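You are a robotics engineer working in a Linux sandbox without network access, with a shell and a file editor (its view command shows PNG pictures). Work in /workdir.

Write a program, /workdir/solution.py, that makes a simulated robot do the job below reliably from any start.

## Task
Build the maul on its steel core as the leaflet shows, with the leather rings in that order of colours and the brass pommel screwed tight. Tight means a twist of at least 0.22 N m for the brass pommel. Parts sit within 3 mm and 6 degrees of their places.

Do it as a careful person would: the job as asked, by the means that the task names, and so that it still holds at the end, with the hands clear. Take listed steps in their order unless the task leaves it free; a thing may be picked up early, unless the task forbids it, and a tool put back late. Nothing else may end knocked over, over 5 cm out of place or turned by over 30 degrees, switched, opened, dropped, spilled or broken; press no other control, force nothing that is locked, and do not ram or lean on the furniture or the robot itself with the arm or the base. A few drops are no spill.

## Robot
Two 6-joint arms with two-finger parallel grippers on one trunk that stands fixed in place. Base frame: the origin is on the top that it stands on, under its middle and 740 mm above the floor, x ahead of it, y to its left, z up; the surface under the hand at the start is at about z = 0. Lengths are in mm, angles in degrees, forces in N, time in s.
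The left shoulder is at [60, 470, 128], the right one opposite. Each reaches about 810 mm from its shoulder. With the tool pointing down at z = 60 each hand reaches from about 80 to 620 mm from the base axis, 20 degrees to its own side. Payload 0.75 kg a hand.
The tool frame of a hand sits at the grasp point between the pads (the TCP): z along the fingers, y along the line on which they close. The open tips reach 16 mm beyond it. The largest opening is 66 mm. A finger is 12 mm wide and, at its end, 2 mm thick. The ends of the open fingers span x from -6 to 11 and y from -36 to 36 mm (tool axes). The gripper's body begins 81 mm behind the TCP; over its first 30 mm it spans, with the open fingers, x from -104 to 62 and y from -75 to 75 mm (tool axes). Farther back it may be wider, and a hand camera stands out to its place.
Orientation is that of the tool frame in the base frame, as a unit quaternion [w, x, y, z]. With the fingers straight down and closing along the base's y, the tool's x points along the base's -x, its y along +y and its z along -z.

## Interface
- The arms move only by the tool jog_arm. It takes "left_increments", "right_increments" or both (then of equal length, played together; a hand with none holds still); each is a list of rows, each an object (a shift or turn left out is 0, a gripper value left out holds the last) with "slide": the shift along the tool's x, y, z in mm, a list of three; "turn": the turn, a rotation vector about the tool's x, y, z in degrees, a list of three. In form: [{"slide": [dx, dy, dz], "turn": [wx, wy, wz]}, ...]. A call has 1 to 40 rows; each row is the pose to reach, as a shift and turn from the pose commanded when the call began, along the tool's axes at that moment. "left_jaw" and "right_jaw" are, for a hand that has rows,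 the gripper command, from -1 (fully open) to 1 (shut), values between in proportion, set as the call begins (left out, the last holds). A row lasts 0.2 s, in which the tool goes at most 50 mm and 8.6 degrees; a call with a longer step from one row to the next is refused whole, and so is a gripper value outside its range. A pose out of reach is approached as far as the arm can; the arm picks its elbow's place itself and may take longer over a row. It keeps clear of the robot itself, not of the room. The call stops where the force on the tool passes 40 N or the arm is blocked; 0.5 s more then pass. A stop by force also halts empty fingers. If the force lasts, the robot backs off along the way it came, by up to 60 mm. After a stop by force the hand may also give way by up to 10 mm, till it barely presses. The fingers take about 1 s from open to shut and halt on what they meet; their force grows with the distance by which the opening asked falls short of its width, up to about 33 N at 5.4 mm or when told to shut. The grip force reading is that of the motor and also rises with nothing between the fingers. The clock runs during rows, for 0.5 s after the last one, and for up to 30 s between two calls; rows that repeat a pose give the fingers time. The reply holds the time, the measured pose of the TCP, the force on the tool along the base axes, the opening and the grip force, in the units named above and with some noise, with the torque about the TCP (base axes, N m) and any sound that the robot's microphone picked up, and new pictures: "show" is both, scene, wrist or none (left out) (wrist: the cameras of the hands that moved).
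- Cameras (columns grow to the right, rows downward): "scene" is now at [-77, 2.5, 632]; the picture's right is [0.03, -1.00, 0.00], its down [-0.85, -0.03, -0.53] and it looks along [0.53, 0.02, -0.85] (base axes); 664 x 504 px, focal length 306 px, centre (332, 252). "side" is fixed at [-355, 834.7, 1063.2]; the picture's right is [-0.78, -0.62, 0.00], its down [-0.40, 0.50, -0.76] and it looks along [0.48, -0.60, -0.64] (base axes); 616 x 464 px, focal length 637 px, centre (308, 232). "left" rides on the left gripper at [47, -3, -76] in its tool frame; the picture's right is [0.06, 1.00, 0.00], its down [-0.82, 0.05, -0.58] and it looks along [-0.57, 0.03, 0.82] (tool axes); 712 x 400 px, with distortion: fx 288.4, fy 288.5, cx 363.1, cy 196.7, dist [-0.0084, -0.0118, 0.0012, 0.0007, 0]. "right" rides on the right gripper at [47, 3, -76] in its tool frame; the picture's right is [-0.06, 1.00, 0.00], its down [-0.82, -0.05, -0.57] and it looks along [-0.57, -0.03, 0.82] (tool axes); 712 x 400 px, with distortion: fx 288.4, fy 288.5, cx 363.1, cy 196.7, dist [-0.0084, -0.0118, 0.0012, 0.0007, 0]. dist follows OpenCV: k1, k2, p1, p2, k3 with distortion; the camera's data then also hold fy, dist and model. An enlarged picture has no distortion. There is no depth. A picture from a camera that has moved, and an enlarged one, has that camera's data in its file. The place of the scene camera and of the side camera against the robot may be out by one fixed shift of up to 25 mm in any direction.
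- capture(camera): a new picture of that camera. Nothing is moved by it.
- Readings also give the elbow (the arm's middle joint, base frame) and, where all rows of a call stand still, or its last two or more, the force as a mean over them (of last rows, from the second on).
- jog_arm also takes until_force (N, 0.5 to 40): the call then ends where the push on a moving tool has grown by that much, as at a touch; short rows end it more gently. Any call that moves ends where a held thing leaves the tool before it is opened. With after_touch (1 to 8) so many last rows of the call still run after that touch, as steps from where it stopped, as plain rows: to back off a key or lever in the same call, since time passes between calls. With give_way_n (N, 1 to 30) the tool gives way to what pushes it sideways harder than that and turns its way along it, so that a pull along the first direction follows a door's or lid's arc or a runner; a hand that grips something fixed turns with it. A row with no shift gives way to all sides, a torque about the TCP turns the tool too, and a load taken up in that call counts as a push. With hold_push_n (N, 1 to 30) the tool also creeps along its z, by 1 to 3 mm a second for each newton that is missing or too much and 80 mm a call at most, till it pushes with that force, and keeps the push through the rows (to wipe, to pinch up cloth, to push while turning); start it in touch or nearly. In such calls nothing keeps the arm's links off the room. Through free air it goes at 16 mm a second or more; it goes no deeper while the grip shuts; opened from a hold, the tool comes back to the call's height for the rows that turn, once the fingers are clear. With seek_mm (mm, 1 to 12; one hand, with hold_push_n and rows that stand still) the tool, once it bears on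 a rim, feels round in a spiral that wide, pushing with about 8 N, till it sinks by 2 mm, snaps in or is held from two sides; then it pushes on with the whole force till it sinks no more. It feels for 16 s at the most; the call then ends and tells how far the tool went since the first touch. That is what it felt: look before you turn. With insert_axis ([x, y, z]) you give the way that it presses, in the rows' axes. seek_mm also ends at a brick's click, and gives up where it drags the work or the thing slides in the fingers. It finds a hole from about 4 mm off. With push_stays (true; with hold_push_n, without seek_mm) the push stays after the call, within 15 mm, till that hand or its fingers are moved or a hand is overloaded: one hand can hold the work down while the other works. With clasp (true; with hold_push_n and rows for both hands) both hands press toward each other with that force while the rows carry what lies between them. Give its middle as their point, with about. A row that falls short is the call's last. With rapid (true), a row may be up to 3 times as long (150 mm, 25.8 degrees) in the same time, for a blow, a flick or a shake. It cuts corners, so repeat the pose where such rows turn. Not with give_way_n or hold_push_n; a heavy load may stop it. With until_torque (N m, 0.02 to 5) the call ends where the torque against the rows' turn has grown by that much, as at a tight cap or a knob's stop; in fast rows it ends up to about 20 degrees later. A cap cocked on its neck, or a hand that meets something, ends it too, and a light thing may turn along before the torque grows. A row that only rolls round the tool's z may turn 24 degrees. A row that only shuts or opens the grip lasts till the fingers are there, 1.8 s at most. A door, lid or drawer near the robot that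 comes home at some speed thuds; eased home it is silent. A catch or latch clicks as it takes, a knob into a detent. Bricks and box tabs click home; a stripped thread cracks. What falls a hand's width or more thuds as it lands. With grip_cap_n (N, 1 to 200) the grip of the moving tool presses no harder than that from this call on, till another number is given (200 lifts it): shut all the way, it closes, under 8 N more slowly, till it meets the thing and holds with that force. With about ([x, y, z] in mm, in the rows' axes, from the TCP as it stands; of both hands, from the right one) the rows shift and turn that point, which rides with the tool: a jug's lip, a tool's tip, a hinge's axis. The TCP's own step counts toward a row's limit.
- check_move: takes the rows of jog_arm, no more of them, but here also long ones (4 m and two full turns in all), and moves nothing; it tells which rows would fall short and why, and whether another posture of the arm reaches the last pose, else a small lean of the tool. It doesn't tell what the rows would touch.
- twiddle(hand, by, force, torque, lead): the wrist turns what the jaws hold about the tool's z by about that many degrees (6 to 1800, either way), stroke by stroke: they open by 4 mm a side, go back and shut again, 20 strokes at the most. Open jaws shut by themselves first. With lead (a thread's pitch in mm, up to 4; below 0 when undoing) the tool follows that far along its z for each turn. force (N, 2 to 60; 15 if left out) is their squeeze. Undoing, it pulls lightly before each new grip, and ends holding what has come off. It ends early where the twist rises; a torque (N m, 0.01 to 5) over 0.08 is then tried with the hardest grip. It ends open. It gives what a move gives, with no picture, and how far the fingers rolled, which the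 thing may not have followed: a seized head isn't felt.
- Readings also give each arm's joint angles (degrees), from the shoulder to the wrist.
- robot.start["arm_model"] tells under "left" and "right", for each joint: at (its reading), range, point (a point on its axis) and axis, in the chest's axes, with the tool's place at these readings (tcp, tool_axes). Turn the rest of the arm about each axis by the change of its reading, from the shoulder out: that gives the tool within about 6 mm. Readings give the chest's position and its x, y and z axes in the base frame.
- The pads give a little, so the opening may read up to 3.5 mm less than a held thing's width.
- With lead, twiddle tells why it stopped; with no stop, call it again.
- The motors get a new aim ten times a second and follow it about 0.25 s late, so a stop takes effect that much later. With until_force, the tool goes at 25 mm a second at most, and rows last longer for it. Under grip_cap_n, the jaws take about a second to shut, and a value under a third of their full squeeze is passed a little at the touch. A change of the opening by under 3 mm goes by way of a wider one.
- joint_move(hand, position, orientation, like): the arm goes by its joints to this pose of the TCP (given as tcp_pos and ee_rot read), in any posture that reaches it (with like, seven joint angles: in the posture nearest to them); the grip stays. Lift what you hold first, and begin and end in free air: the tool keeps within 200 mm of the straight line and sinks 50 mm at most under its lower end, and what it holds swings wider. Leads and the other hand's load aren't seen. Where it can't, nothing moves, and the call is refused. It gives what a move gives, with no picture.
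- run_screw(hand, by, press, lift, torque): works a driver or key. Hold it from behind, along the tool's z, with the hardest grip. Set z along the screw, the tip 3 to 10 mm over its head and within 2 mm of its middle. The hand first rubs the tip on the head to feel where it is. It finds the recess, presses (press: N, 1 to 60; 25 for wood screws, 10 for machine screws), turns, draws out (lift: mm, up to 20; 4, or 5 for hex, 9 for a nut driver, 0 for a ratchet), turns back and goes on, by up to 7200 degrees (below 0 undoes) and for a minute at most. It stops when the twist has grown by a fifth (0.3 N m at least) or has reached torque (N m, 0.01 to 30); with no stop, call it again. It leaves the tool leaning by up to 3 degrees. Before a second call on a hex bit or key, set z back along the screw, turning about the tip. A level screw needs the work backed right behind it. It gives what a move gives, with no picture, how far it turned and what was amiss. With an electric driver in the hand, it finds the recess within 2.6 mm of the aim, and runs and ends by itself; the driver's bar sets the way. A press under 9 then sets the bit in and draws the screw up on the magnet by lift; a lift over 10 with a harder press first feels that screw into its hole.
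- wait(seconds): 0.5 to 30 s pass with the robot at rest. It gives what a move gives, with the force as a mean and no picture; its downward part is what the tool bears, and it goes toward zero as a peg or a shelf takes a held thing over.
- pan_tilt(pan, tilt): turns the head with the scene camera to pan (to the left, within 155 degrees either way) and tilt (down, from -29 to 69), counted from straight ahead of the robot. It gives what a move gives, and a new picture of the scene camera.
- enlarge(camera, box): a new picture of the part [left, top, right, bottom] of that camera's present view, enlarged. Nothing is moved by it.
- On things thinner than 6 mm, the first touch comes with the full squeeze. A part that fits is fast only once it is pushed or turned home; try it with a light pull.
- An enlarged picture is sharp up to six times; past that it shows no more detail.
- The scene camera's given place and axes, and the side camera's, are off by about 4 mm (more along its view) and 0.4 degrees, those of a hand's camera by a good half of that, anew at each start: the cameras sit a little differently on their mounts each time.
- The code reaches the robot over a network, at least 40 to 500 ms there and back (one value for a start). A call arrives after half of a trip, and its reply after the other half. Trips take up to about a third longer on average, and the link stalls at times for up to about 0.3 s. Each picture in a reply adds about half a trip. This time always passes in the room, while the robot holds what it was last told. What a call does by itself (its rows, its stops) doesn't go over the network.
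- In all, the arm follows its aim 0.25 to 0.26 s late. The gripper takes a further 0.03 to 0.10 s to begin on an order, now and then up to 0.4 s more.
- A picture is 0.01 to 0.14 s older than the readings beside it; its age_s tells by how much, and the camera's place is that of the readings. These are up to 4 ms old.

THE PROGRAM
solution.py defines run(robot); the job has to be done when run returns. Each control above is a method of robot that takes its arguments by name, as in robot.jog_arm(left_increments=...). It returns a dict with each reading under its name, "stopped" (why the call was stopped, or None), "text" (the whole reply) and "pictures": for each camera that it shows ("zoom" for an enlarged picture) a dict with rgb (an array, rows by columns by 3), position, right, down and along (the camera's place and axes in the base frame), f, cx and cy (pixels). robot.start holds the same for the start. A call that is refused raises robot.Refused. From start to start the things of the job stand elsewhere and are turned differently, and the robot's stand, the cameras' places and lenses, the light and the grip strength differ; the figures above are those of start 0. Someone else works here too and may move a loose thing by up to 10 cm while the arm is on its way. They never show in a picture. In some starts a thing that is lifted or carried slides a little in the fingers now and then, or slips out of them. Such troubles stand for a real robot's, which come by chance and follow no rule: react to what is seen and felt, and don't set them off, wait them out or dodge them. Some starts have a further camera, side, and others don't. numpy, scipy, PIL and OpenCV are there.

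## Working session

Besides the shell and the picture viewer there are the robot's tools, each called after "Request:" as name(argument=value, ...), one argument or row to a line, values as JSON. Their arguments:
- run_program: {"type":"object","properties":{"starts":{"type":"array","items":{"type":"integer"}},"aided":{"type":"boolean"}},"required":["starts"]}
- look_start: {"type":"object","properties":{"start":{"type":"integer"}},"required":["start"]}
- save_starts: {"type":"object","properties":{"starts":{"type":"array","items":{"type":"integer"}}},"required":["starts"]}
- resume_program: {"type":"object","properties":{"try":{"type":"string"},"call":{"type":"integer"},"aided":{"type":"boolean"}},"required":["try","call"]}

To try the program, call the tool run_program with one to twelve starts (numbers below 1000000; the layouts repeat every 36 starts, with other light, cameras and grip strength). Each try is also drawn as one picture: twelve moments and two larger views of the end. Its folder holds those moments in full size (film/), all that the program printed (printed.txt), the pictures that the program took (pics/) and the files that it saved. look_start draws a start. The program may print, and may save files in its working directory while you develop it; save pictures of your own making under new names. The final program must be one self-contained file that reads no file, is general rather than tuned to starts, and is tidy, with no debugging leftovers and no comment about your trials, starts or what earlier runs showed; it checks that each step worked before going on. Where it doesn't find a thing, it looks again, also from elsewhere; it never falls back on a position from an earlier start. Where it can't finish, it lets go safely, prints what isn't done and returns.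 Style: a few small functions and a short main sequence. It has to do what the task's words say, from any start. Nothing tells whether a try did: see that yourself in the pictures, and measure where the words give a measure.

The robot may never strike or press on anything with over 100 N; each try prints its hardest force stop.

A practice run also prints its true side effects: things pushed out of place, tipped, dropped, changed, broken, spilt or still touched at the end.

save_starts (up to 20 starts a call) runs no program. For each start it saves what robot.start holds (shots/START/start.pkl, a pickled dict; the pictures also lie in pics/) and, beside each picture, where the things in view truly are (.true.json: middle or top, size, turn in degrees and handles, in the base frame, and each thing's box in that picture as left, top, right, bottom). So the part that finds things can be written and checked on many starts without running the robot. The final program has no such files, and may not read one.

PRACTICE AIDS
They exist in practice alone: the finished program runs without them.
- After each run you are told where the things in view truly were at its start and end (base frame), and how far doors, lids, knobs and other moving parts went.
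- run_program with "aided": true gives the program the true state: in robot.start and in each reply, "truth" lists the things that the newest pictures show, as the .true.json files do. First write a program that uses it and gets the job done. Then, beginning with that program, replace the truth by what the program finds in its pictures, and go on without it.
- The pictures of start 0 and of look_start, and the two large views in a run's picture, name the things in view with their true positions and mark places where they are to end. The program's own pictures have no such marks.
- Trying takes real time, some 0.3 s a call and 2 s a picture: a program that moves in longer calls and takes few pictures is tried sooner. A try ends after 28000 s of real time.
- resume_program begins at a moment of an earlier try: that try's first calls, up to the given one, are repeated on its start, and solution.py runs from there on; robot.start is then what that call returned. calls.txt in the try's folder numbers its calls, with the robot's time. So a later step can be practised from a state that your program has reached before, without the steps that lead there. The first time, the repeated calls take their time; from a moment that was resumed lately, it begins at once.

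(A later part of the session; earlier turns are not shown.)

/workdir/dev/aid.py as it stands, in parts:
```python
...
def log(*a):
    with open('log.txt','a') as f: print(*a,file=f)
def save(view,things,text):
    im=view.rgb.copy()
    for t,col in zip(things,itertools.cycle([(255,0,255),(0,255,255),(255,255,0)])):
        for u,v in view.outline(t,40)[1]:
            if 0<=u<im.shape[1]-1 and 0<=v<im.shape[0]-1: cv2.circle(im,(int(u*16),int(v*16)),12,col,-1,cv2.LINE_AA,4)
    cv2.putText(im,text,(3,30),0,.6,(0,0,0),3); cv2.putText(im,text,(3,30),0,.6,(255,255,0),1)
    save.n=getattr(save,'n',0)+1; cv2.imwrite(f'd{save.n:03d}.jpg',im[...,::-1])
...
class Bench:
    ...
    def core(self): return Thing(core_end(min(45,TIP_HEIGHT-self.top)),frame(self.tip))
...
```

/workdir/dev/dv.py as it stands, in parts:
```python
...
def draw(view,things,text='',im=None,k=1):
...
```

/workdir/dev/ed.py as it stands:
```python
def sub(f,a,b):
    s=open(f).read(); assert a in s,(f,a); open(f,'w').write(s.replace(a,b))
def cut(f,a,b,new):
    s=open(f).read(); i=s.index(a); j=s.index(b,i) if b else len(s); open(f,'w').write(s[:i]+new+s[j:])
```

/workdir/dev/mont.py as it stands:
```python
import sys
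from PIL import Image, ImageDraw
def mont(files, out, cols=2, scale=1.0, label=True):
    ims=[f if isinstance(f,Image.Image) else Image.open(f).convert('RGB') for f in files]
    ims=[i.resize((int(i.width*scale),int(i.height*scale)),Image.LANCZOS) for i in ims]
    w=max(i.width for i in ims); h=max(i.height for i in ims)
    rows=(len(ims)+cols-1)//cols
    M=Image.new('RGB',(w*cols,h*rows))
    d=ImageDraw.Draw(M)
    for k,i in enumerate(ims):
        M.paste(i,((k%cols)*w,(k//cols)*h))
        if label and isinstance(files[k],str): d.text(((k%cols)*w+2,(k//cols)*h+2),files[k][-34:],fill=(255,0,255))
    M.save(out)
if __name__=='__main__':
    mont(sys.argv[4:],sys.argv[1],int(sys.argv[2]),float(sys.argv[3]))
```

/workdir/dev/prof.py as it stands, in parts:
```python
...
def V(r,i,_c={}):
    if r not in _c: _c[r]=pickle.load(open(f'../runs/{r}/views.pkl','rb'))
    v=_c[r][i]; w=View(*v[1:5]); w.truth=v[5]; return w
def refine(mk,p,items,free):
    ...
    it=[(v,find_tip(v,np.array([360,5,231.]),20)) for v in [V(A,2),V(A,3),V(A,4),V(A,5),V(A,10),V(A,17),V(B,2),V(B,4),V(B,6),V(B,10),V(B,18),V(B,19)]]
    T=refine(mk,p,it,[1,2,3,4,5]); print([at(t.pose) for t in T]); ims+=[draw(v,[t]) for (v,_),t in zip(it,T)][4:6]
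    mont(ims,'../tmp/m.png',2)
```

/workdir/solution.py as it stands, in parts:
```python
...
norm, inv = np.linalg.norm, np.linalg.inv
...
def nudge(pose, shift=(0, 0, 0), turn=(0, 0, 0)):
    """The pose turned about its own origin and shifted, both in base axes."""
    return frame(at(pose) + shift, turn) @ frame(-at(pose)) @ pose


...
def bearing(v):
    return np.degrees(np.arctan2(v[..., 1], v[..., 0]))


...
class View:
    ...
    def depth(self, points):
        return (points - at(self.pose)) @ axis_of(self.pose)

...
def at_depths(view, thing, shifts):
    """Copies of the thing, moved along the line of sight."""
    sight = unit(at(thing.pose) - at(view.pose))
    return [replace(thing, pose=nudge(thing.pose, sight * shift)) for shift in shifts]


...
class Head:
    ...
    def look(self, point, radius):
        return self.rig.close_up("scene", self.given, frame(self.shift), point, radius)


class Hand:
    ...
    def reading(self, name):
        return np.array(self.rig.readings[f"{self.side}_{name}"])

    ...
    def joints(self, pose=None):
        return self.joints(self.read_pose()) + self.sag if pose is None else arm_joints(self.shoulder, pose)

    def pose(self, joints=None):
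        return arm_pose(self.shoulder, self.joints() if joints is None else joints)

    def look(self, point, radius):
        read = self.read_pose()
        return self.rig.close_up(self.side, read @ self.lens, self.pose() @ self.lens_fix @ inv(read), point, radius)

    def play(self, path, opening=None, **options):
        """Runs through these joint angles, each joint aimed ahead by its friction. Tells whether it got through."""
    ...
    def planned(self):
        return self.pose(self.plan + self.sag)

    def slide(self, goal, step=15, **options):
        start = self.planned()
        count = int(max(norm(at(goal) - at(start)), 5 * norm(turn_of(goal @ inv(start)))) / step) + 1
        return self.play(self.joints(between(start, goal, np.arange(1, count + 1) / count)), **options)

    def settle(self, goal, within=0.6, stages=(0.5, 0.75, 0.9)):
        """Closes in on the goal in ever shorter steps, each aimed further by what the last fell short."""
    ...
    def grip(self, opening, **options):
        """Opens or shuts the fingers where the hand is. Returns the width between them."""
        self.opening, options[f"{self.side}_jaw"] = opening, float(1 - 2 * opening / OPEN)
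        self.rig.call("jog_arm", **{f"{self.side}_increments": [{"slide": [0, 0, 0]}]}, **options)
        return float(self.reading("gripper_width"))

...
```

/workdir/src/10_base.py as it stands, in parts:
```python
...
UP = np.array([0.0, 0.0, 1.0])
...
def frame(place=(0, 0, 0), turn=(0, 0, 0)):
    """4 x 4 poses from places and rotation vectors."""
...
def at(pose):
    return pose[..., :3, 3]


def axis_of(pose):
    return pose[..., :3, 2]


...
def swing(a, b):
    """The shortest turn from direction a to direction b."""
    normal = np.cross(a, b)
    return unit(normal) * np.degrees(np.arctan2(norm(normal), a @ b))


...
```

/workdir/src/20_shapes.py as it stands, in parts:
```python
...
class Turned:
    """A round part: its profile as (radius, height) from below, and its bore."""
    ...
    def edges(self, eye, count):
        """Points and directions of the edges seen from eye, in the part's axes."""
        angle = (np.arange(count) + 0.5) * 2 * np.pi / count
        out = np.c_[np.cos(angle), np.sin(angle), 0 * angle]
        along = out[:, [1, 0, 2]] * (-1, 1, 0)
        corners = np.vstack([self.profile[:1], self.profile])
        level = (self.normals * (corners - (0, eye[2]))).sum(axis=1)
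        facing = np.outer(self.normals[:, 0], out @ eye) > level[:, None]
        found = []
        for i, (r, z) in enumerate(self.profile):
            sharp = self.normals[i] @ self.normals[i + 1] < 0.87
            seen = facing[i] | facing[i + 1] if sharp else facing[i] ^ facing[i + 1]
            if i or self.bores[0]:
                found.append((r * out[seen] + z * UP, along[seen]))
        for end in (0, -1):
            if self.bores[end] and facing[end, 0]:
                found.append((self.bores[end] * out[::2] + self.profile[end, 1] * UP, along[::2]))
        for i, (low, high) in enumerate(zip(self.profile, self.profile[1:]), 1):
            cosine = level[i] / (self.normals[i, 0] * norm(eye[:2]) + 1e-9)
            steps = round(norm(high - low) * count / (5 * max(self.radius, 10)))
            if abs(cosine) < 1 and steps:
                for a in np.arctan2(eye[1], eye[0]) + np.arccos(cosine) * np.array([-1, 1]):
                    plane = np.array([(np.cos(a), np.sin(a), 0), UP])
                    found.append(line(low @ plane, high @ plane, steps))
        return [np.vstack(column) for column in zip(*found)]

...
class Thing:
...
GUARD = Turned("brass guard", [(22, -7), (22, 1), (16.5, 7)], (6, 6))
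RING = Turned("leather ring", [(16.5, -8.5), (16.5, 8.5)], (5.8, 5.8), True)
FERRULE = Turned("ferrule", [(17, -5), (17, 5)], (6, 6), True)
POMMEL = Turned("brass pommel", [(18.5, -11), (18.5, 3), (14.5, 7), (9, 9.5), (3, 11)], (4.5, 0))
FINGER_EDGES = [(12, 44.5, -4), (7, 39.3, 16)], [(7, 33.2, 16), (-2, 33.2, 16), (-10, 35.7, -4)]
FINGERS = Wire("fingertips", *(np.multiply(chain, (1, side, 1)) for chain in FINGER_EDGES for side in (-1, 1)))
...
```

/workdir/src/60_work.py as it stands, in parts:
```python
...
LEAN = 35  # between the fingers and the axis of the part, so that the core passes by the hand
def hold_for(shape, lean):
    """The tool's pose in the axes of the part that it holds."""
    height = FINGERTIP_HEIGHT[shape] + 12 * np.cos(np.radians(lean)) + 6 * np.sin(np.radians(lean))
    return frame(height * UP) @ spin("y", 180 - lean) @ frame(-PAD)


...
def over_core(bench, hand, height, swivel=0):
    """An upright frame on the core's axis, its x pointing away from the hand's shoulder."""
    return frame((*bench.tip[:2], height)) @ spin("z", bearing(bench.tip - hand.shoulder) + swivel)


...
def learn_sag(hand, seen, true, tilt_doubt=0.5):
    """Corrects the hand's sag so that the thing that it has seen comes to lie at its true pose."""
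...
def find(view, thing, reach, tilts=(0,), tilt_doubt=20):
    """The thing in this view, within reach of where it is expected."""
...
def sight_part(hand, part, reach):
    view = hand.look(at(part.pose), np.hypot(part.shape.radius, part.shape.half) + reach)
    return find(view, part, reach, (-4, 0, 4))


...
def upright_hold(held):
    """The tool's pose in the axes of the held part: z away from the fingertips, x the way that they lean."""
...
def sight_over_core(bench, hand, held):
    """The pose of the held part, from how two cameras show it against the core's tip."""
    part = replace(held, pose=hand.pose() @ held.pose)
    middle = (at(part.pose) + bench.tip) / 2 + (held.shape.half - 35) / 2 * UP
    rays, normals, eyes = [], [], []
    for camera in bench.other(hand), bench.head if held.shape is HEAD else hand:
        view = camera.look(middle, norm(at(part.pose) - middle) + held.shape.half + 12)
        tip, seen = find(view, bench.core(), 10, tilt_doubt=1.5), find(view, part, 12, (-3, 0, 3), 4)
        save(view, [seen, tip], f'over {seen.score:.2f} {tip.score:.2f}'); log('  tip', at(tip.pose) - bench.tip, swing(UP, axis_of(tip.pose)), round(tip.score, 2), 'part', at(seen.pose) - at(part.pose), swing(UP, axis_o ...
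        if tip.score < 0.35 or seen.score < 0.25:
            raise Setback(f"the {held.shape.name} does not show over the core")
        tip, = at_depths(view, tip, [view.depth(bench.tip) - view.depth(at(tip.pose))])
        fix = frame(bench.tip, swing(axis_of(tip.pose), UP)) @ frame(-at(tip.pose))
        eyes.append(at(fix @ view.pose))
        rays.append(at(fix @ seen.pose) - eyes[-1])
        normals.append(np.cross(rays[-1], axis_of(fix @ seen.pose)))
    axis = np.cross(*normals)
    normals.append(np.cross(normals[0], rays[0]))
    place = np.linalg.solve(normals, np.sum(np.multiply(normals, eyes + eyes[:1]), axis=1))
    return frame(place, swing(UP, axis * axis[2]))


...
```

View /workdir/tmp/m.png

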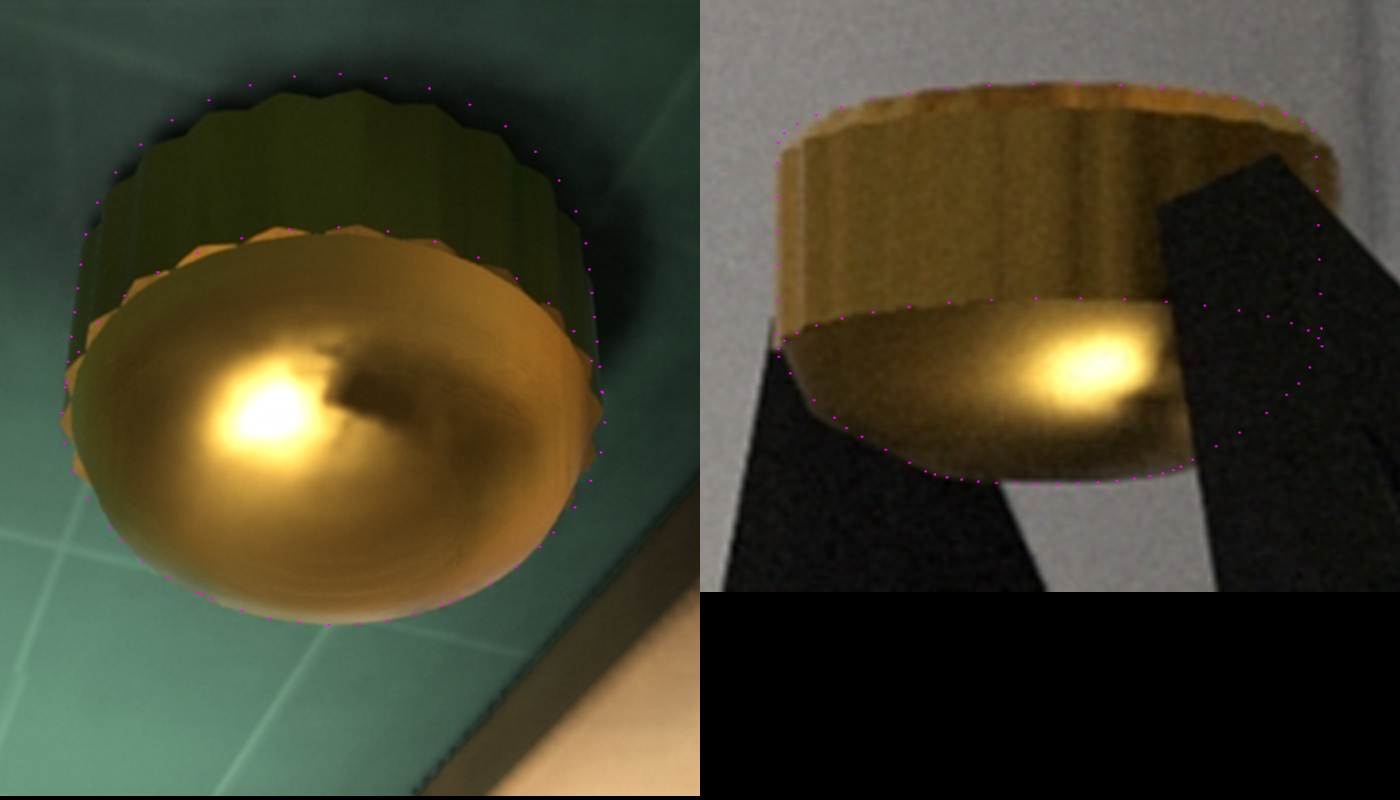

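```bash
cd /workdir/dev; cat > a3.py <<'E'
from prof import *
C='013_start3'; ims=[]
def loc(v,shape,c,reach=18): return v,find(v,Thing(shape,frame(c)),reach,(-4,0,4))
mk=lambda p:Turned('p',[(p[1],-11.25),(p[0],p[2]),(p[0],p[3]),(p[4],p[5]),(9,p[6]),(2,p[7])],(4.5,0))
p=[18.1,16.8,-9.25,2.9,15.5,7,10.3,11.25]; s=mk(p)
it=[loc(V(C,70),s,(215,-59,11)),loc(V(C,71),s,(215,-59,11)),loc(V(C,73),s,(360,9,269)),loc(V(C,74),s,(360,9,269)),loc(V(C,72),s,(208,-51,50))]
T=refine(mk,p,it,[1,2,3,4,6,7]); print([(at(t.pose),swing(UP,axis_of(t.pose))) for t in T]); ims+=[draw(v,[t],k=1.5).crop((300,0,820,520)) for (v,_),t in zip(it,T)][1::3]
ims.append(draw(it[2][0],[T[2]],k=3).crop((830,750,1350,1200)))
mont(ims,'../tmp/m.png',3)
E
python3 a3.py
```

```text
[18.1  16.23 -9.19  1.41 15.6   7.   10.08 11.  ] [0.51, 0.52, 0.61, 0.53, 0.59]
[(array([218.93, -59.09,   9.48]), array([ 2.58, -1.25,  0.  ])), (array([214.95, -56.73,  12.99]), array([ 2.03,  0.36, -0.  ])), (array([358.52,   2.18, 269.95]), array([ 3.19,  1.1 , -0.  ])), (array([358.66,  10.05, 270.68]), array([ 3.1 ,  1.72, -0.  ])), (array([206.73, -48.02,  49.47]), array([ 2.81,  1.26, -0.  ]))]
```

View /workdir/tmp/m.png

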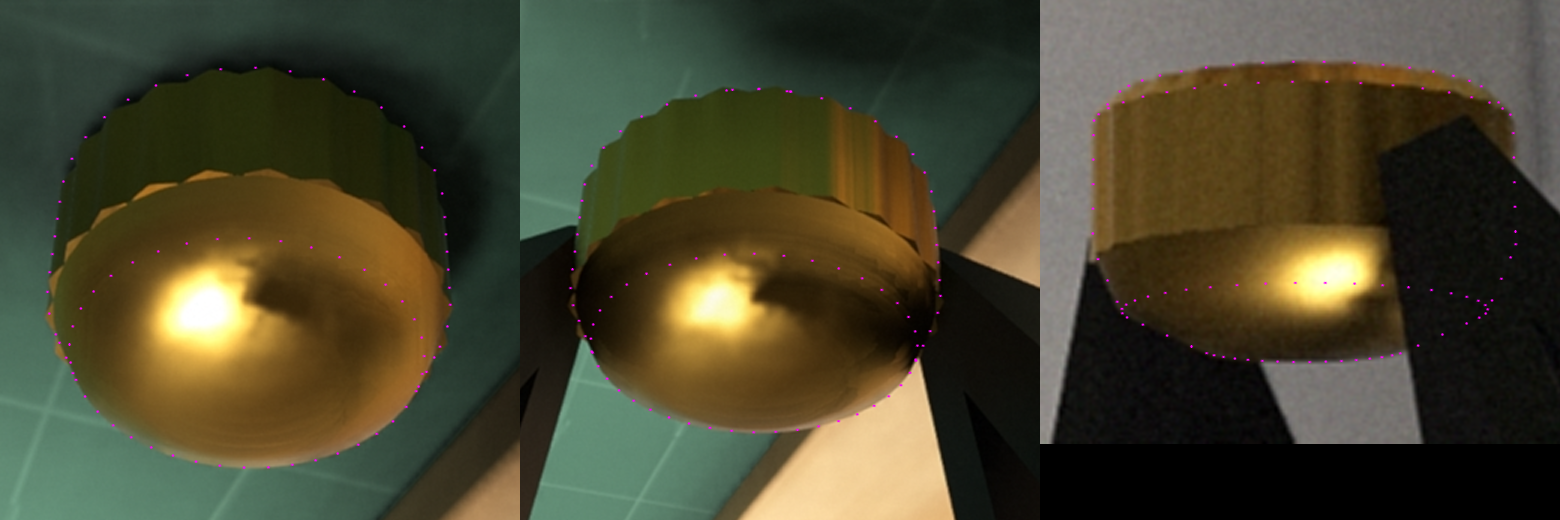

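```bash
cd /workdir; sed -i 's/self.normals\[i + 1\] < 0.87/self.normals[i + 1] < 0.92/' src/20_shapes.py; cd dev; python3 - <<'E'
s=open('a3.py').read()
a=s.index('mk='); b=s.index('it=')
s=s[:a]+"""mk=lambda p:Turned('p',[(p[1],-11.25),(p[0],p[2]),(p[0],p[3]),(16,p[4]),(14.3,p[4]+1.6),(10.5,p[4]+3.4),(3,p[5])],(4.5,0))
p=[18.1,16.3,-9.25,2.3,6.3,11.1]; s=mk(p)
"""+s[b:].replace('[1,2,3,4,6,7]','[1,2,3,4,5]')
open('a3.py','w').write(s)
E
python3 a3.py
```

```text
[18.1  15.85 -9.15  2.64  6.5  10.94] [0.6, 0.58, 0.7, 0.56, 0.58]
[(array([219.02, -59.38,   9.06]), array([ 1.03, -0.82,  0.  ])), (array([215.05, -56.93,  12.82]), array([ 2.78,  1.16, -0.  ])), (array([358.41,   2.04, 269.9 ]), array([ 2.98,  1.07, -0.  ])), (array([358.83,   9.88, 270.42]), array([ 2.39,  1.59, -0.  ])), (array([206.81, -48.03,  49.29]), array([ 3.25,  2.25, -0.  ]))]
```

```bash
cd /workdir && python3 - <<'E'
exec(open('dev/ed.py').read())
cut('src/20_shapes.py','POMMEL = ','FINGER_EDGES =','''POMMEL = Turned("brass pommel", [(16, -11.2), (18.1, -9.2), (18.1, 2.7), (16, 6.6), (14.3, 8.2), (10.5, 10), (3, 11.2)],
                (4.5, 0))
''')
sub('src/20_shapes.py','(5.8, 5.8)','(6, 6)')
f='src/60_work.py'
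sub(f,"        tip, seen = find(view, bench.core(), 10, tilt_doubt=1.5), find(view, part, 12, (-3, 0, 3), 4)\n","""        mark = Thing(FERRULE, frame((*bench.tip[:2], 215))) if held.shape is POMMEL and camera is hand else bench.core()
        tip, seen = find(view, mark, 10, tilt_doubt=1.5), find(view, part, 12, (-3, 0, 3), 4)
""")
sub(f,"view.depth(bench.tip) - view","view.depth(at(mark.pose)) - view")
sub(f,"fix = frame(bench.tip, swing","fix = frame(at(mark.pose), swing")
E
cat > dev/e3.py <<'E'
def run(robot):
    st0=robot.start
    pics={c:robot.capture(camera=c)['pictures'][c] for c in('left','right','scene')}
    r=robot.wait(seconds=.5)
    robot.start=dict(st0,**r); robot.start['pictures']=pics
    robot.start.setdefault('arm_model',{s:{'point':[0,[60,470*k,0]]} for s,k in(('left',1),('right',-1))})
    b=Bench(robot); rig=b.rig; V=[]; b.top=220; b.parts=[]
    h,o=b.hands
    def T(n): return ([t for t in rig.readings['truth'] if t['name']==n] or [dict(centre=np.zeros(3),yaw=0,tilt=0)])[0]
    oc=rig.call
    def call(c,**k):
        r=oc(c,**k)
        if c=='jog_arm':
            p=T('brass pommel')
            log('   ',r['t'],len(k['left_increments']),at(h.pose())-at(h.planned()),h.reading('wrist_force'),r['left_ft_torque'],h.reading('gripper_width'),'P',p['centre']-b.tip,p['yaw'],p['tilt'],'C',T('maul core')['yaw'],T('maul core')['tilt'],T('maul kit board')['centre'][:2],r['stopped'] or '',[x for x in r['text'].split('\n') if 'sound' in x] or '')
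        return r
    rig.call=call
    h.lens_fix=frame((2.6,-.5,-3.1)); o.lens_fix=frame((0,1,.3)); h.sag=np.array([1.2,.2,-.1,-.3,2.3,-.6]); o.sag=np.array([-1.1,.3,-.4,.8,1.3,.9])
    v=o.look(b.tip,40); t=find(v,Thing(FERRULE,frame(b.tip-16*UP)),20); t,=at_depths(v,t,[v.depth(b.tip-16*UP)-v.depth(at(t.pose))]); learn_sag(o,t,frame(b.tip-16*UP))
    held=Thing(POMMEL,inv(hold_for(POMMEL,LEAN)))
    def goal(height,sw=0): return over_core(b,h,height+POMMEL.half,sw)@upright_hold(held.pose)
    h.slide(goal(231+55)); h.settle(goal(231+28),3,(.4,.7))
    seen=sight_over_core(b,h,held); log('over',at(seen)-b.tip,swing(UP,axis_of(seen)))
    held=replace(held,pose=inv(h.pose())@seen); log('held',at(held.pose),at(inv(hold_for(POMMEL,LEAN))))
    h.settle(goal(231+3),(.4,.4,2))
    def pic(t): save(o.look(b.tip,25),[],t)
    pic('near')
    h.slide(goal(231-8),2); pic('touch')
    def arc(a0,a1,z,n=None):
        return h.play(h.joints(np.array([goal(z,a) for a in np.linspace(a0,a1,int(abs(a1-a0)/6)+2)[1:]])))
    arc(0,-25,231-6); arc(-25,-50,231-6); pic('first')
    h.grip(50); pic('open')
    z=229
    for a0,a1 in((-50,-45),(-45,0),(0,50)):
        arc(a0,a1,z); P=Thing(POMMEL,frame((*b.tip[:2],z+11))); s=sight_part(h,P,8); log('see',a1,at(s.pose)-at(P.pose),at(inv(h.pose())@s.pose),s.score)
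    for k in range(3):
        arc(50,45,z)
        h.grip(0)
        for a in(45,22,0,-22): arc(a,a-22.5,z-1)
        h.grip(50); pic('stroke')
        arc(-45,50,z)
E
cat src/*.py dev/aid.py dev/e3.py > solution.py
```

```text
(no output)
```

Request:
resume_program(
  try="013_start3",
  call=340,
  aided=true,
)

```text
start 3: the program ran to its end; ended at 473 s after 60 calls; force stops 0; side effects: none; picture: runs/014_start3/film.png
truly, at the start (base frame, mm): maul head middle [345.0, 162.0, 47.0], turned 45.0 degrees; brass guard middle [254.0, -188.0, 19.0], turned 121.0 degrees; leather grip ring middle [228.0, -259.0, 9.0], turned -119.0 degrees; leather grip ring middle [492.0, 27.0, 9.0], turned -17.0 degrees; leather grip ring middle [281.0, -29.0, 21.0], turned 68.0 degrees; leather grip ring middle [428.0, 97.0, 21.0], turned -132.0 degrees; leather grip ring middle [507.0, -119.0, 9.0], turned 115.0 degrees; leather grip ring middle [298.0, 89.0, 21.0], turned 147.0 degrees; ferrule middle [283.0, 253.0, 17.0], turned -126.0 degrees; brass pommel middle [215.0, -59.0, 11.0], turned 9.0 degrees; maul core middle [360.0, 5.0, 122.0], turned -90.0 degrees; maul kit board middle [360.0, 5.0, 12.0], turned -90.0 degrees; leaflet middle [612.0, 288.0, 133.0], turned -92.0 degrees; polishing cloth middle [354.0, 483.0, 15.0], its own corners [[396.0, 429.0, 1.0], [434.0, 554.0, 1.0], [428.0, 555.0, 1.0], [255.0, 512.0, 1.0]], 36% lying open
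truly, at the end (base frame, mm): maul head middle [360.0, 5.0, 59.0], turned 55.0 degrees; brass guard middle [360.0, 5.0, 101.0], turned -83.0 degrees; leather grip ring middle [360.0, 5.0, 116.0], turned 106.0 degrees; leather grip ring middle [360.0, 5.0, 133.0], turned -62.0 degrees; leather grip ring middle [360.0, 5.0, 150.0], turned 50.0 degrees; leather grip ring middle [360.0, 5.0, 167.0], turned -149.0 degrees; leather grip ring middle [360.0, 5.0, 184.0], turned 131.0 degrees; leather grip ring middle [360.0, 5.0, 201.0], turned 150.0 degrees; ferrule middle [360.0, 5.0, 215.0], turned 11.0 degrees; brass pommel middle [360.0, 5.0, 237.0], turned 56.0 degrees; maul core middle [360.0, 5.0, 122.0], turned -92.0 degrees; maul kit board middle [360.0, 5.0, 12.0], turned -90.0 degrees; polishing cloth middle [381.0, -499.0, 15.0], its own corners [[456.0, -494.0, 1.0], [381.0, -450.0, 8.0], [242.0, -444.0, 1.0], [408.0, -573.0, 1.0]], 32% lying open; leaflet middle [612.0, 288.0, 133.0], turned -92.0 degrees
```

```bash
cd /workdir; d=$(ls -d runs/014*); cat $d/log.txt | cut -c1-220;  python3 dev/mont.py tmp/m.png 3 0.7 $d/d0*.jpg
```

```text
    407.9 5 [-2.4  2.9 11.5] [ 12.6 -22.3   9.9] [0.31, 0.04, 0.06] 35.8 P [ 0.  1. 76.] 23.0 10 C -90.0 0 [360.0, 5.0]  
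    408.9 2 [-2.   3.2 11.5] [ 13.3 -22.    9.7] [0.32, 0.1, 0.0] 35.8 P [ 0.  1. 65.] 23.0 10 C -90.0 0 [360.0, 5.0]  
    409.9 2 [-1.8  3.3 16.8] [  9.  -13.6   9.2] [0.18, 0.26, 0.02] 35.8 P [ 0.  1. 62.] 22.0 10 C -90.0 0 [360.0, 5.0]  
    410.9 2 [-0.8  3.3 23.3] [ 2.8 -3.4  6.6] [0.32, 0.09, 0.03] 35.8 P [ 1.  1. 61.] 22.0 10 C -90.0 0 [360.0, 5.0]  
    411.8 1 [ 0.2  0.4 20. ] [-0.4  0.6  2.1] [0.29, 0.17, -0.01] 35.8 P [ 2. -2. 58.] 22.0 10 C -90.0 0 [360.0, 5.0]  
    412.6 1 [ 0.3 -0.2 15.1] [ 2.  -2.2  5.2] [0.27, 0.24, -0.03] 35.8 P [ 2. -3. 53.] 22.0 10 C -90.0 0 [360.0, 5.0]  
  tip [ 4.8 17.8 -3.8] [ 0.  0. -0.] 0.74 part [-0.3 -6.6 -0.4] [-8.5 -5.   0. ] 0.74
  tip [  0.4  -1.2 -17.4] [ 0.  -0.6  0. ] 0.72 part [ 0.1 -0.8 -1. ] [-8.8 -3.2  0. ] 0.71
over [ 2.1 -1.6 53.2] [-11.2  -4.3   0. ]
held [ 4.6  0.7 10.3] [5.5 0.  8.3]
    416.0 4 [ 2.4 -7.1 -7.5] [-8.7 16.5 -9.4] [-0.29, 0.01, -0.02] 35.8 P [ 3. -9. 19.] 22.0 3 C -90.0 0 [360.0, 5.0]  
    417.1 2 [-0.  -1.3 -1.7] [-10.2  19.6 -12.6] [-0.31, -0.02, -0.07] 35.8 P [ 0. -2. 19.] 22.0 1 C -90.0 0 [360.0, 5.0]  
    417.9 1 [-0.3 -0.3 -0.8] [-11.2  20.4 -13.6] [-0.3, -0.06, -0.06] 35.8 P [ 0. -1. 17.] 22.0 2 C -90.0 0 [360.0, 5.0]  
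    418.7 1 [-0.2 -0.4  0.3] [-11.7  21.7 -13.2] [-0.29, -0.03, -0.08] 35.8 P [ 0. -1. 15.] 22.0 3 C -90.0 0 [360.0, 5.0]  
    419.6 1 [-0.1 -0.4  0.3] [-7.9 12.8 -6.5] [0.14, 0.16, 0.02] 35.8 P [ 0. -1. 15.] 22.0 3 C -90.0 0 [360.0, 5.0]  
    420.4 1 [-0.1 -0.5  0.2] [-3.1  6.1 -0.5] [0.2, 0.26, -0.01] 35.8 P [ 0. -1. 15.] 22.0 3 C -90.0 0 [360.0, 5.0]  
    422.4 6 [-0.3 -0.4  3.8] [ 11.8 -19.6  11.9] [0.19, 0.45, -0.03] 35.4 P [-1. -1.  8.] 20.0 0 C -91.0 0 [360.0, 5.0]  
    424.3 5 [0.  0.2 2.3] [-12.3  17.1  -9.5] [-0.19, -0.06, 0.11] 35.3 P [-1.  0.  7.] -7.0 0 C -92.0 0 [360.0, 5.0]  
    425.9 5 [0.8 0.2 2.3] [-16.   17.7 -10.2] [-0.19, -0.35, 0.16] 35.2 P [0. 1. 7.] -33.0 0 C -92.0 0 [360.0, 5.0]  
    427.1 1 [1.1 0.1 0.8] [-16.8  20.1 -12.5] [-0.31, -0.09, 0.03] 50.2 P [0. 0. 7.] -33.0 0 C -92.0 0 [360.0, 5.0]  
    428.2 1 [ 1.8 -0.6 -5.1] [ 19.8 -23.2   9.7] [0.15, 0.2, -0.14] 50.2 P [0. 0. 7.] -33.0 0 C -92.0 0 [360.0, 5.0]  
see -45 [ 0.4  2.  -0.9] [ 5.  -1.   5.6] 0.5745057
    430.9 8 [ 0.2 -0.3 -4. ] [-1.5  3.1 -7.8] [-0.21, 0.03, -0.02] 50.2 P [0. 0. 7.] -33.0 0 C -92.0 0 [360.0, 5.0]  
see 0 [-2.1  2.  -0.7] [6.1 0.1 6.3] 0.60559845
    433.9 9 [-0.9 -0.1  0.9] [-10.1  25.7 -12.5] [-0.2, -0.02, -0.13] 50.2 P [0. 0. 7.] -33.0 0 C -92.0 0 [360.0, 5.0]  
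see 50 [-1.9 -0.2 -2.6] [ 7.2  0.4 13.2] 0.597286
    435.1 1 [ 0.3 -0.4 -6.8] [ 12.9 -29.8  11.6] [0.23, 0.06, 0.17] 50.2 P [0. 0. 7.] -33.0 0 C -92.0 0 [360.0, 5.0]  
    436.3 1 [-0.2  0.1 -6.9] [-4.2  7.4 -6.4] [-0.45, -0.27, -0.06] 36.6 P [-1.  0.  7.] -33.0 0 C -92.0 0 [360.0, 5.0]  
    437.8 4 [ 0.4 -0.2 -5.2] [ 12.1 -25.9   9.4] [0.23, 0.03, 0.15] 36.6 P [0. 0. 7.] -56.0 0 C -92.0 0 [360.0, 5.0]  
    439.2 4 [ 0.6 -0.3 -4.5] [ 14.1 -23.9   9.9] [0.32, 0.08, 0.07] 36.5 P [0. 0. 7.] -79.0 0 C -92.0 0 [360.0, 5.0]  
    440.6 4 [ 0.3  0.9 -4.4] [-15.6  18.8  -9.1] [-0.19, -0.23, 0.12] 36.5 P [-1.  2.  7.] -101.0 0 C -92.0 0 [360.0, 5.0]  
    442.2 4 [ 1.4 -0.5 -4.1] [-9.3  9.2 -2.9] [0.14, -0.07, 0.07] 36.4 P [0. 1. 7.] -124.0 0 C -92.0 0 [360.0, 5.0]  
    443.2 1 [ 1.8 -0.9 -4. ] [ 0.5 -1.5  2.4] [0.25, 0.18, -0.04] 50.4 P [0. 0. 7.] -124.0 0 C -92.0 0 [360.0, 5.0]  
    447.2 16 [-0.   0.1  0.3] [-10.8  23.5 -12.1] [-0.21, 0.0, -0.13] 50.4 P [0. 0. 7.] -124.0 0 C -92.0 0 [360.0, 5.0]  
    448.1 1 [ 0.7 -1.7 -6.7] [ 13.6 -29.8  11.7] [0.22, 0.02, 0.14] 50.4 P [0. 0. 7.] -124.0 0 C -92.0 0 [360.0, 5.0]  
    449.3 1 [ 0.9 -1.2 -6. ] [ 10.4 -24.9   8.4] [0.13, 0.07, 0.1] 35.4 P [ 0. -1.  7.] -124.0 0 C -92.0 0 [360.0, 5.0]  
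    450.8 4 [ 0.6 -0.6 -4.1] [ 12.  -25.6  10.4] [0.21, 0.01, 0.17] 35.3 P [0. 0. 7.] -146.0 0 C -92.0 0 [360.0, 5.0]  
    452.2 4 [ 0.5 -0.9 -3.3] [ 12.2 -22.5   9.5] [0.23, 0.1, 0.09] 35.3 P [0. 0. 7.] -169.0 0 C -92.0 0 [360.0, 5.0]  
    453.7 4 [ 0.1  0.3 -2.9] [-14.4  19.   -7.5] [-0.22, -0.24, 0.09] 35.1 P [-1.  1.  7.] 169.0 0 C -92.0 0 [360.0, 5.0]  
    455.1 4 [ 0.8  0.6 -2.6] [-16.2  18.8  -6.5] [-0.12, -0.21, 0.16] 35.1 P [0. 2. 7.] 147.0 0 C -92.0 0 [360.0, 5.0]  
    456.1 1 [ 2.3 -1.  -2.9] [ 7.9 -9.4  8.8] [0.3, 0.18, -0.06] 50.0 P [0. 0. 7.] 147.0 0 C -92.0 0 [360.0, 5.0]  
    460.2 16 [-0.8 -0.8  0.4] [-10.2  25.1 -12.3] [-0.19, 0.04, -0.16] 50.0 P [0. 0. 7.] 147.0 0 C -92.0 0 [360.0, 5.0]  
    461.1 1 [ 0.1 -0.4 -5.8] [  9.9 -23.5   7.9] [0.14, -0.01, 0.11] 50.0 P [0. 0. 7.] 147.0 0 C -92.0 0 [360.0, 5.0]  
    462.2 1 [-0.1  0.  -5.5] [  9.  -22.5   6.1] [0.03, 0.07, 0.03] 36.6 P [0. 0. 7.] 147.0 0 C -92.0 0 [360.0, 5.0]  
    463.6 4 [-0.4 -0.1 -3.6] [ 11.7 -24.7  10.2] [0.25, 0.05, 0.16] 36.5 P [0. 0. 7.] 125.0 0 C -92.0 0 [360.0, 5.0]  
    465.1 4 [-0.   0.4 -2.8] [ 12.4 -23.8   9. ] [0.3, 0.04, 0.08] 36.5 P [0. 0. 7.] 101.0 0 C -92.0 0 [360.0, 5.0]  
    466.5 4 [ 0.4  0.5 -2.3] [-11.4  15.2  -3.9] [-0.08, -0.18, 0.1] 36.5 P [0. 1. 7.] 79.0 0 C -92.0 0 [360.0, 5.0]  
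    467.9 4 [ 1.1  0.4 -2.3] [-15.5  17.7  -7.9] [-0.2, -0.38, 0.18] 36.5 P [0. 1. 6.] 56.0 0 C -92.0 0 [360.0, 5.0]  
    469.0 1 [ 1.3 -0.4 -1.9] [ 2.  -4.3  4.4] [0.32, 0.1, -0.05] 50.5 P [0. 0. 6.] 56.0 0 C -92.0 0 [360.0, 5.0]  
    473.2 16 [-1.1  0.7  0.9] [-10.4  25.9 -12.2] [-0.22, 0.02, -0.16] 50.5 P [0. 0. 6.] 56.0 0 C -92.0 0 [360.0, 5.0]  
```

View /workdir/tmp/m.png

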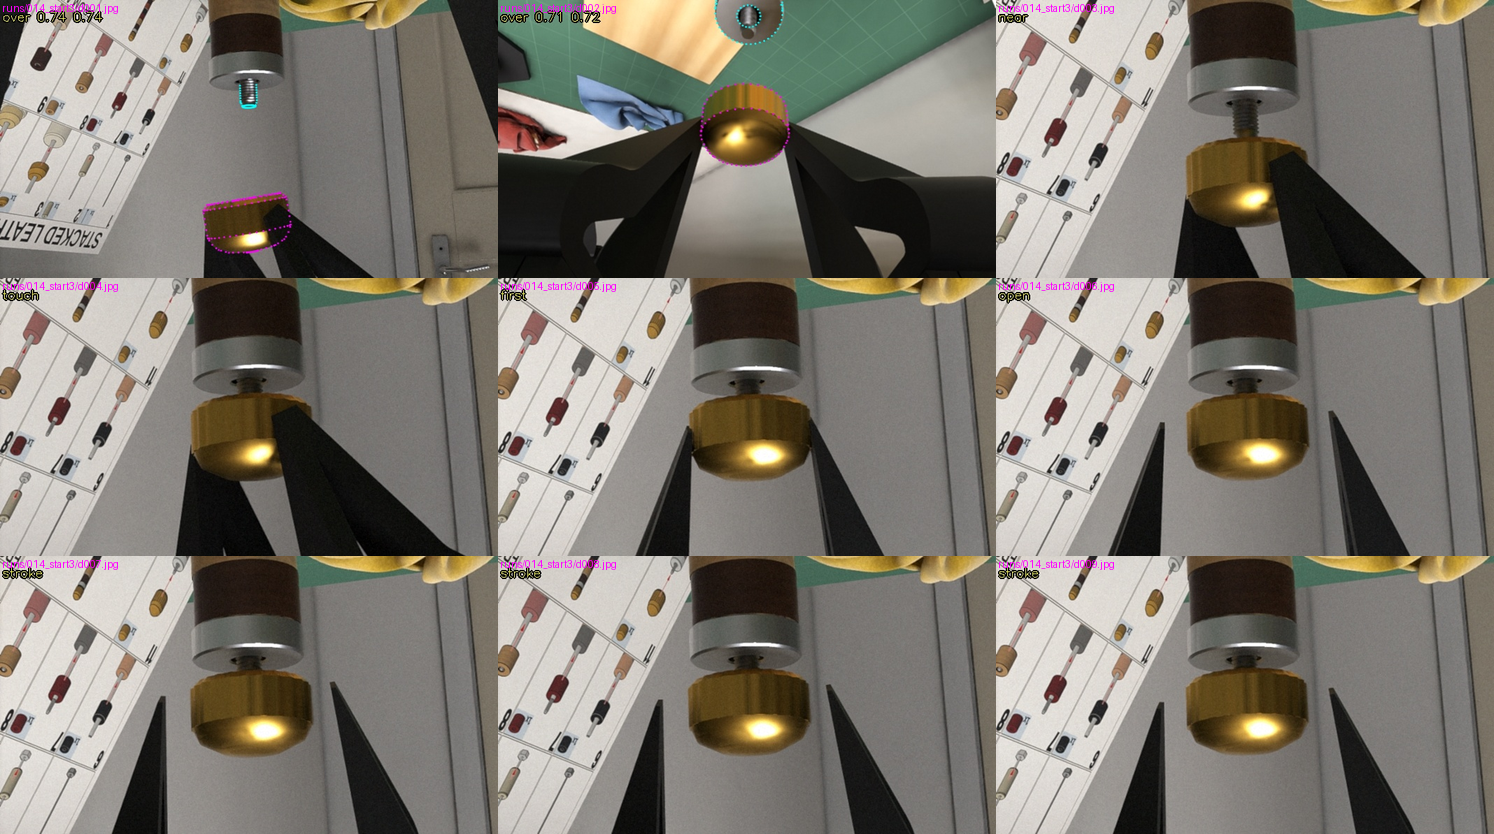

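```bash
cd /workdir && python3 - <<'E'
exec(open('dev/ed.py').read())
sub('dev/e3.py',"held=Thing(POMMEL,inv(hold_for(POMMEL,LEAN)))","held=Thing(POMMEL,inv(hold_for(POMMEL,25))); h.aim=nudge(h.aim,-8*UP)")
cut('dev/e3.py',"    def arc(",None,'''    def arc(a0,a1,z,st=7,**k):
        return h.play(h.joints(np.array([goal(z,a) for a in np.linspace(a0,a1,int(abs(a1-a0)/st)+2)[1:]])),**k)
    arc(0,-50,231-6)
    h.grip(48)
    z=228; held=Thing(POMMEL,inv(hold_for(POMMEL,LEAN))); h.slide(goal(z,-50)); a=-50
    def now(): return (bearing(axis_of(h.pose()))-bearing(b.tip-h.shoulder))
    for k in range(30):
        arc(a,55,z); arc(55,50,z)
        h.grip(0)
        ok=arc(50,-50,z,until_torque=0.25); a=now(); log('stroke',k,ok,a)
        z=max(z-.35,222)
        if not ok and k>12: break
        h.grip(48)
    pic('stopped'); h.grip(48); pic('open'); log(rig.readings['truth'])
    arc(a,40,z); arc(40,35,z); h.grip(0)
    for a in range(35,-30,-2):
        arc(a,a-2,z)
        if 'crack' in rig.readings['text']: break
    h.grip(48); pic('end')
''')
E
cat src/*.py dev/aid.py dev/e3.py > solution.py
```

```text
(no output)
```

Request:
resume_program(
  try="013_start3",
  call=340,
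  aided=true,
)

```text
start 3: the program ran to its end; ended at 808 s after 215 calls; force stops 0; side effects: none; picture: runs/015_start3/film.png
truly, at the start (base frame, mm): maul head middle [345.0, 162.0, 47.0], turned 45.0 degrees; brass guard middle [254.0, -188.0, 19.0], turned 121.0 degrees; leather grip ring middle [228.0, -259.0, 9.0], turned -119.0 degrees; leather grip ring middle [492.0, 27.0, 9.0], turned -17.0 degrees; leather grip ring middle [281.0, -29.0, 21.0], turned 68.0 degrees; leather grip ring middle [428.0, 97.0, 21.0], turned -132.0 degrees; leather grip ring middle [507.0, -119.0, 9.0], turned 115.0 degrees; leather grip ring middle [298.0, 89.0, 21.0], turned 147.0 degrees; ferrule middle [283.0, 253.0, 17.0], turned -126.0 degrees; brass pommel middle [215.0, -59.0, 11.0], turned 9.0 degrees; maul core middle [360.0, 5.0, 122.0], turned -90.0 degrees; maul kit board middle [360.0, 5.0, 12.0], turned -90.0 degrees; leaflet middle [612.0, 288.0, 133.0], turned -92.0 degrees; polishing cloth middle [354.0, 483.0, 15.0], its own corners [[396.0, 429.0, 1.0], [434.0, 554.0, 1.0], [428.0, 555.0, 1.0], [255.0, 512.0, 1.0]], 36% lying open
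truly, at the end (base frame, mm): maul head middle [348.0, 2.0, 65.0], turned 57.0 degrees; brass guard middle [337.0, -2.0, 105.0], turned -81.0 degrees; leather grip ring middle [333.0, -3.0, 120.0], turned 108.0 degrees; leather grip ring middle [329.0, -5.0, 137.0], turned -61.0 degrees; leather grip ring middle [325.0, -6.0, 153.0], turned 51.0 degrees; leather grip ring middle [321.0, -8.0, 169.0], turned -149.0 degrees; leather grip ring middle [317.0, -9.0, 186.0], turned 131.0 degrees; leather grip ring middle [313.0, -11.0, 202.0], turned 150.0 degrees; ferrule middle [309.0, -12.0, 215.0], turned 12.0 degrees; brass pommel middle [304.0, -14.0, 237.0], turned -16.0 degrees; maul core middle [333.0, -4.0, 125.0], turned -90.0 degrees; maul kit board middle [358.0, 6.0, 12.0], turned -90.0 degrees; polishing cloth middle [381.0, -499.0, 15.0], its own corners [[456.0, -494.0, 1.0], [381.0, -450.0, 8.0], [242.0, -444.0, 1.0], [408.0, -573.0, 1.0]], 32% lying open; leaflet middle [612.0, 288.0, 133.0], turned -92.0 degrees
```

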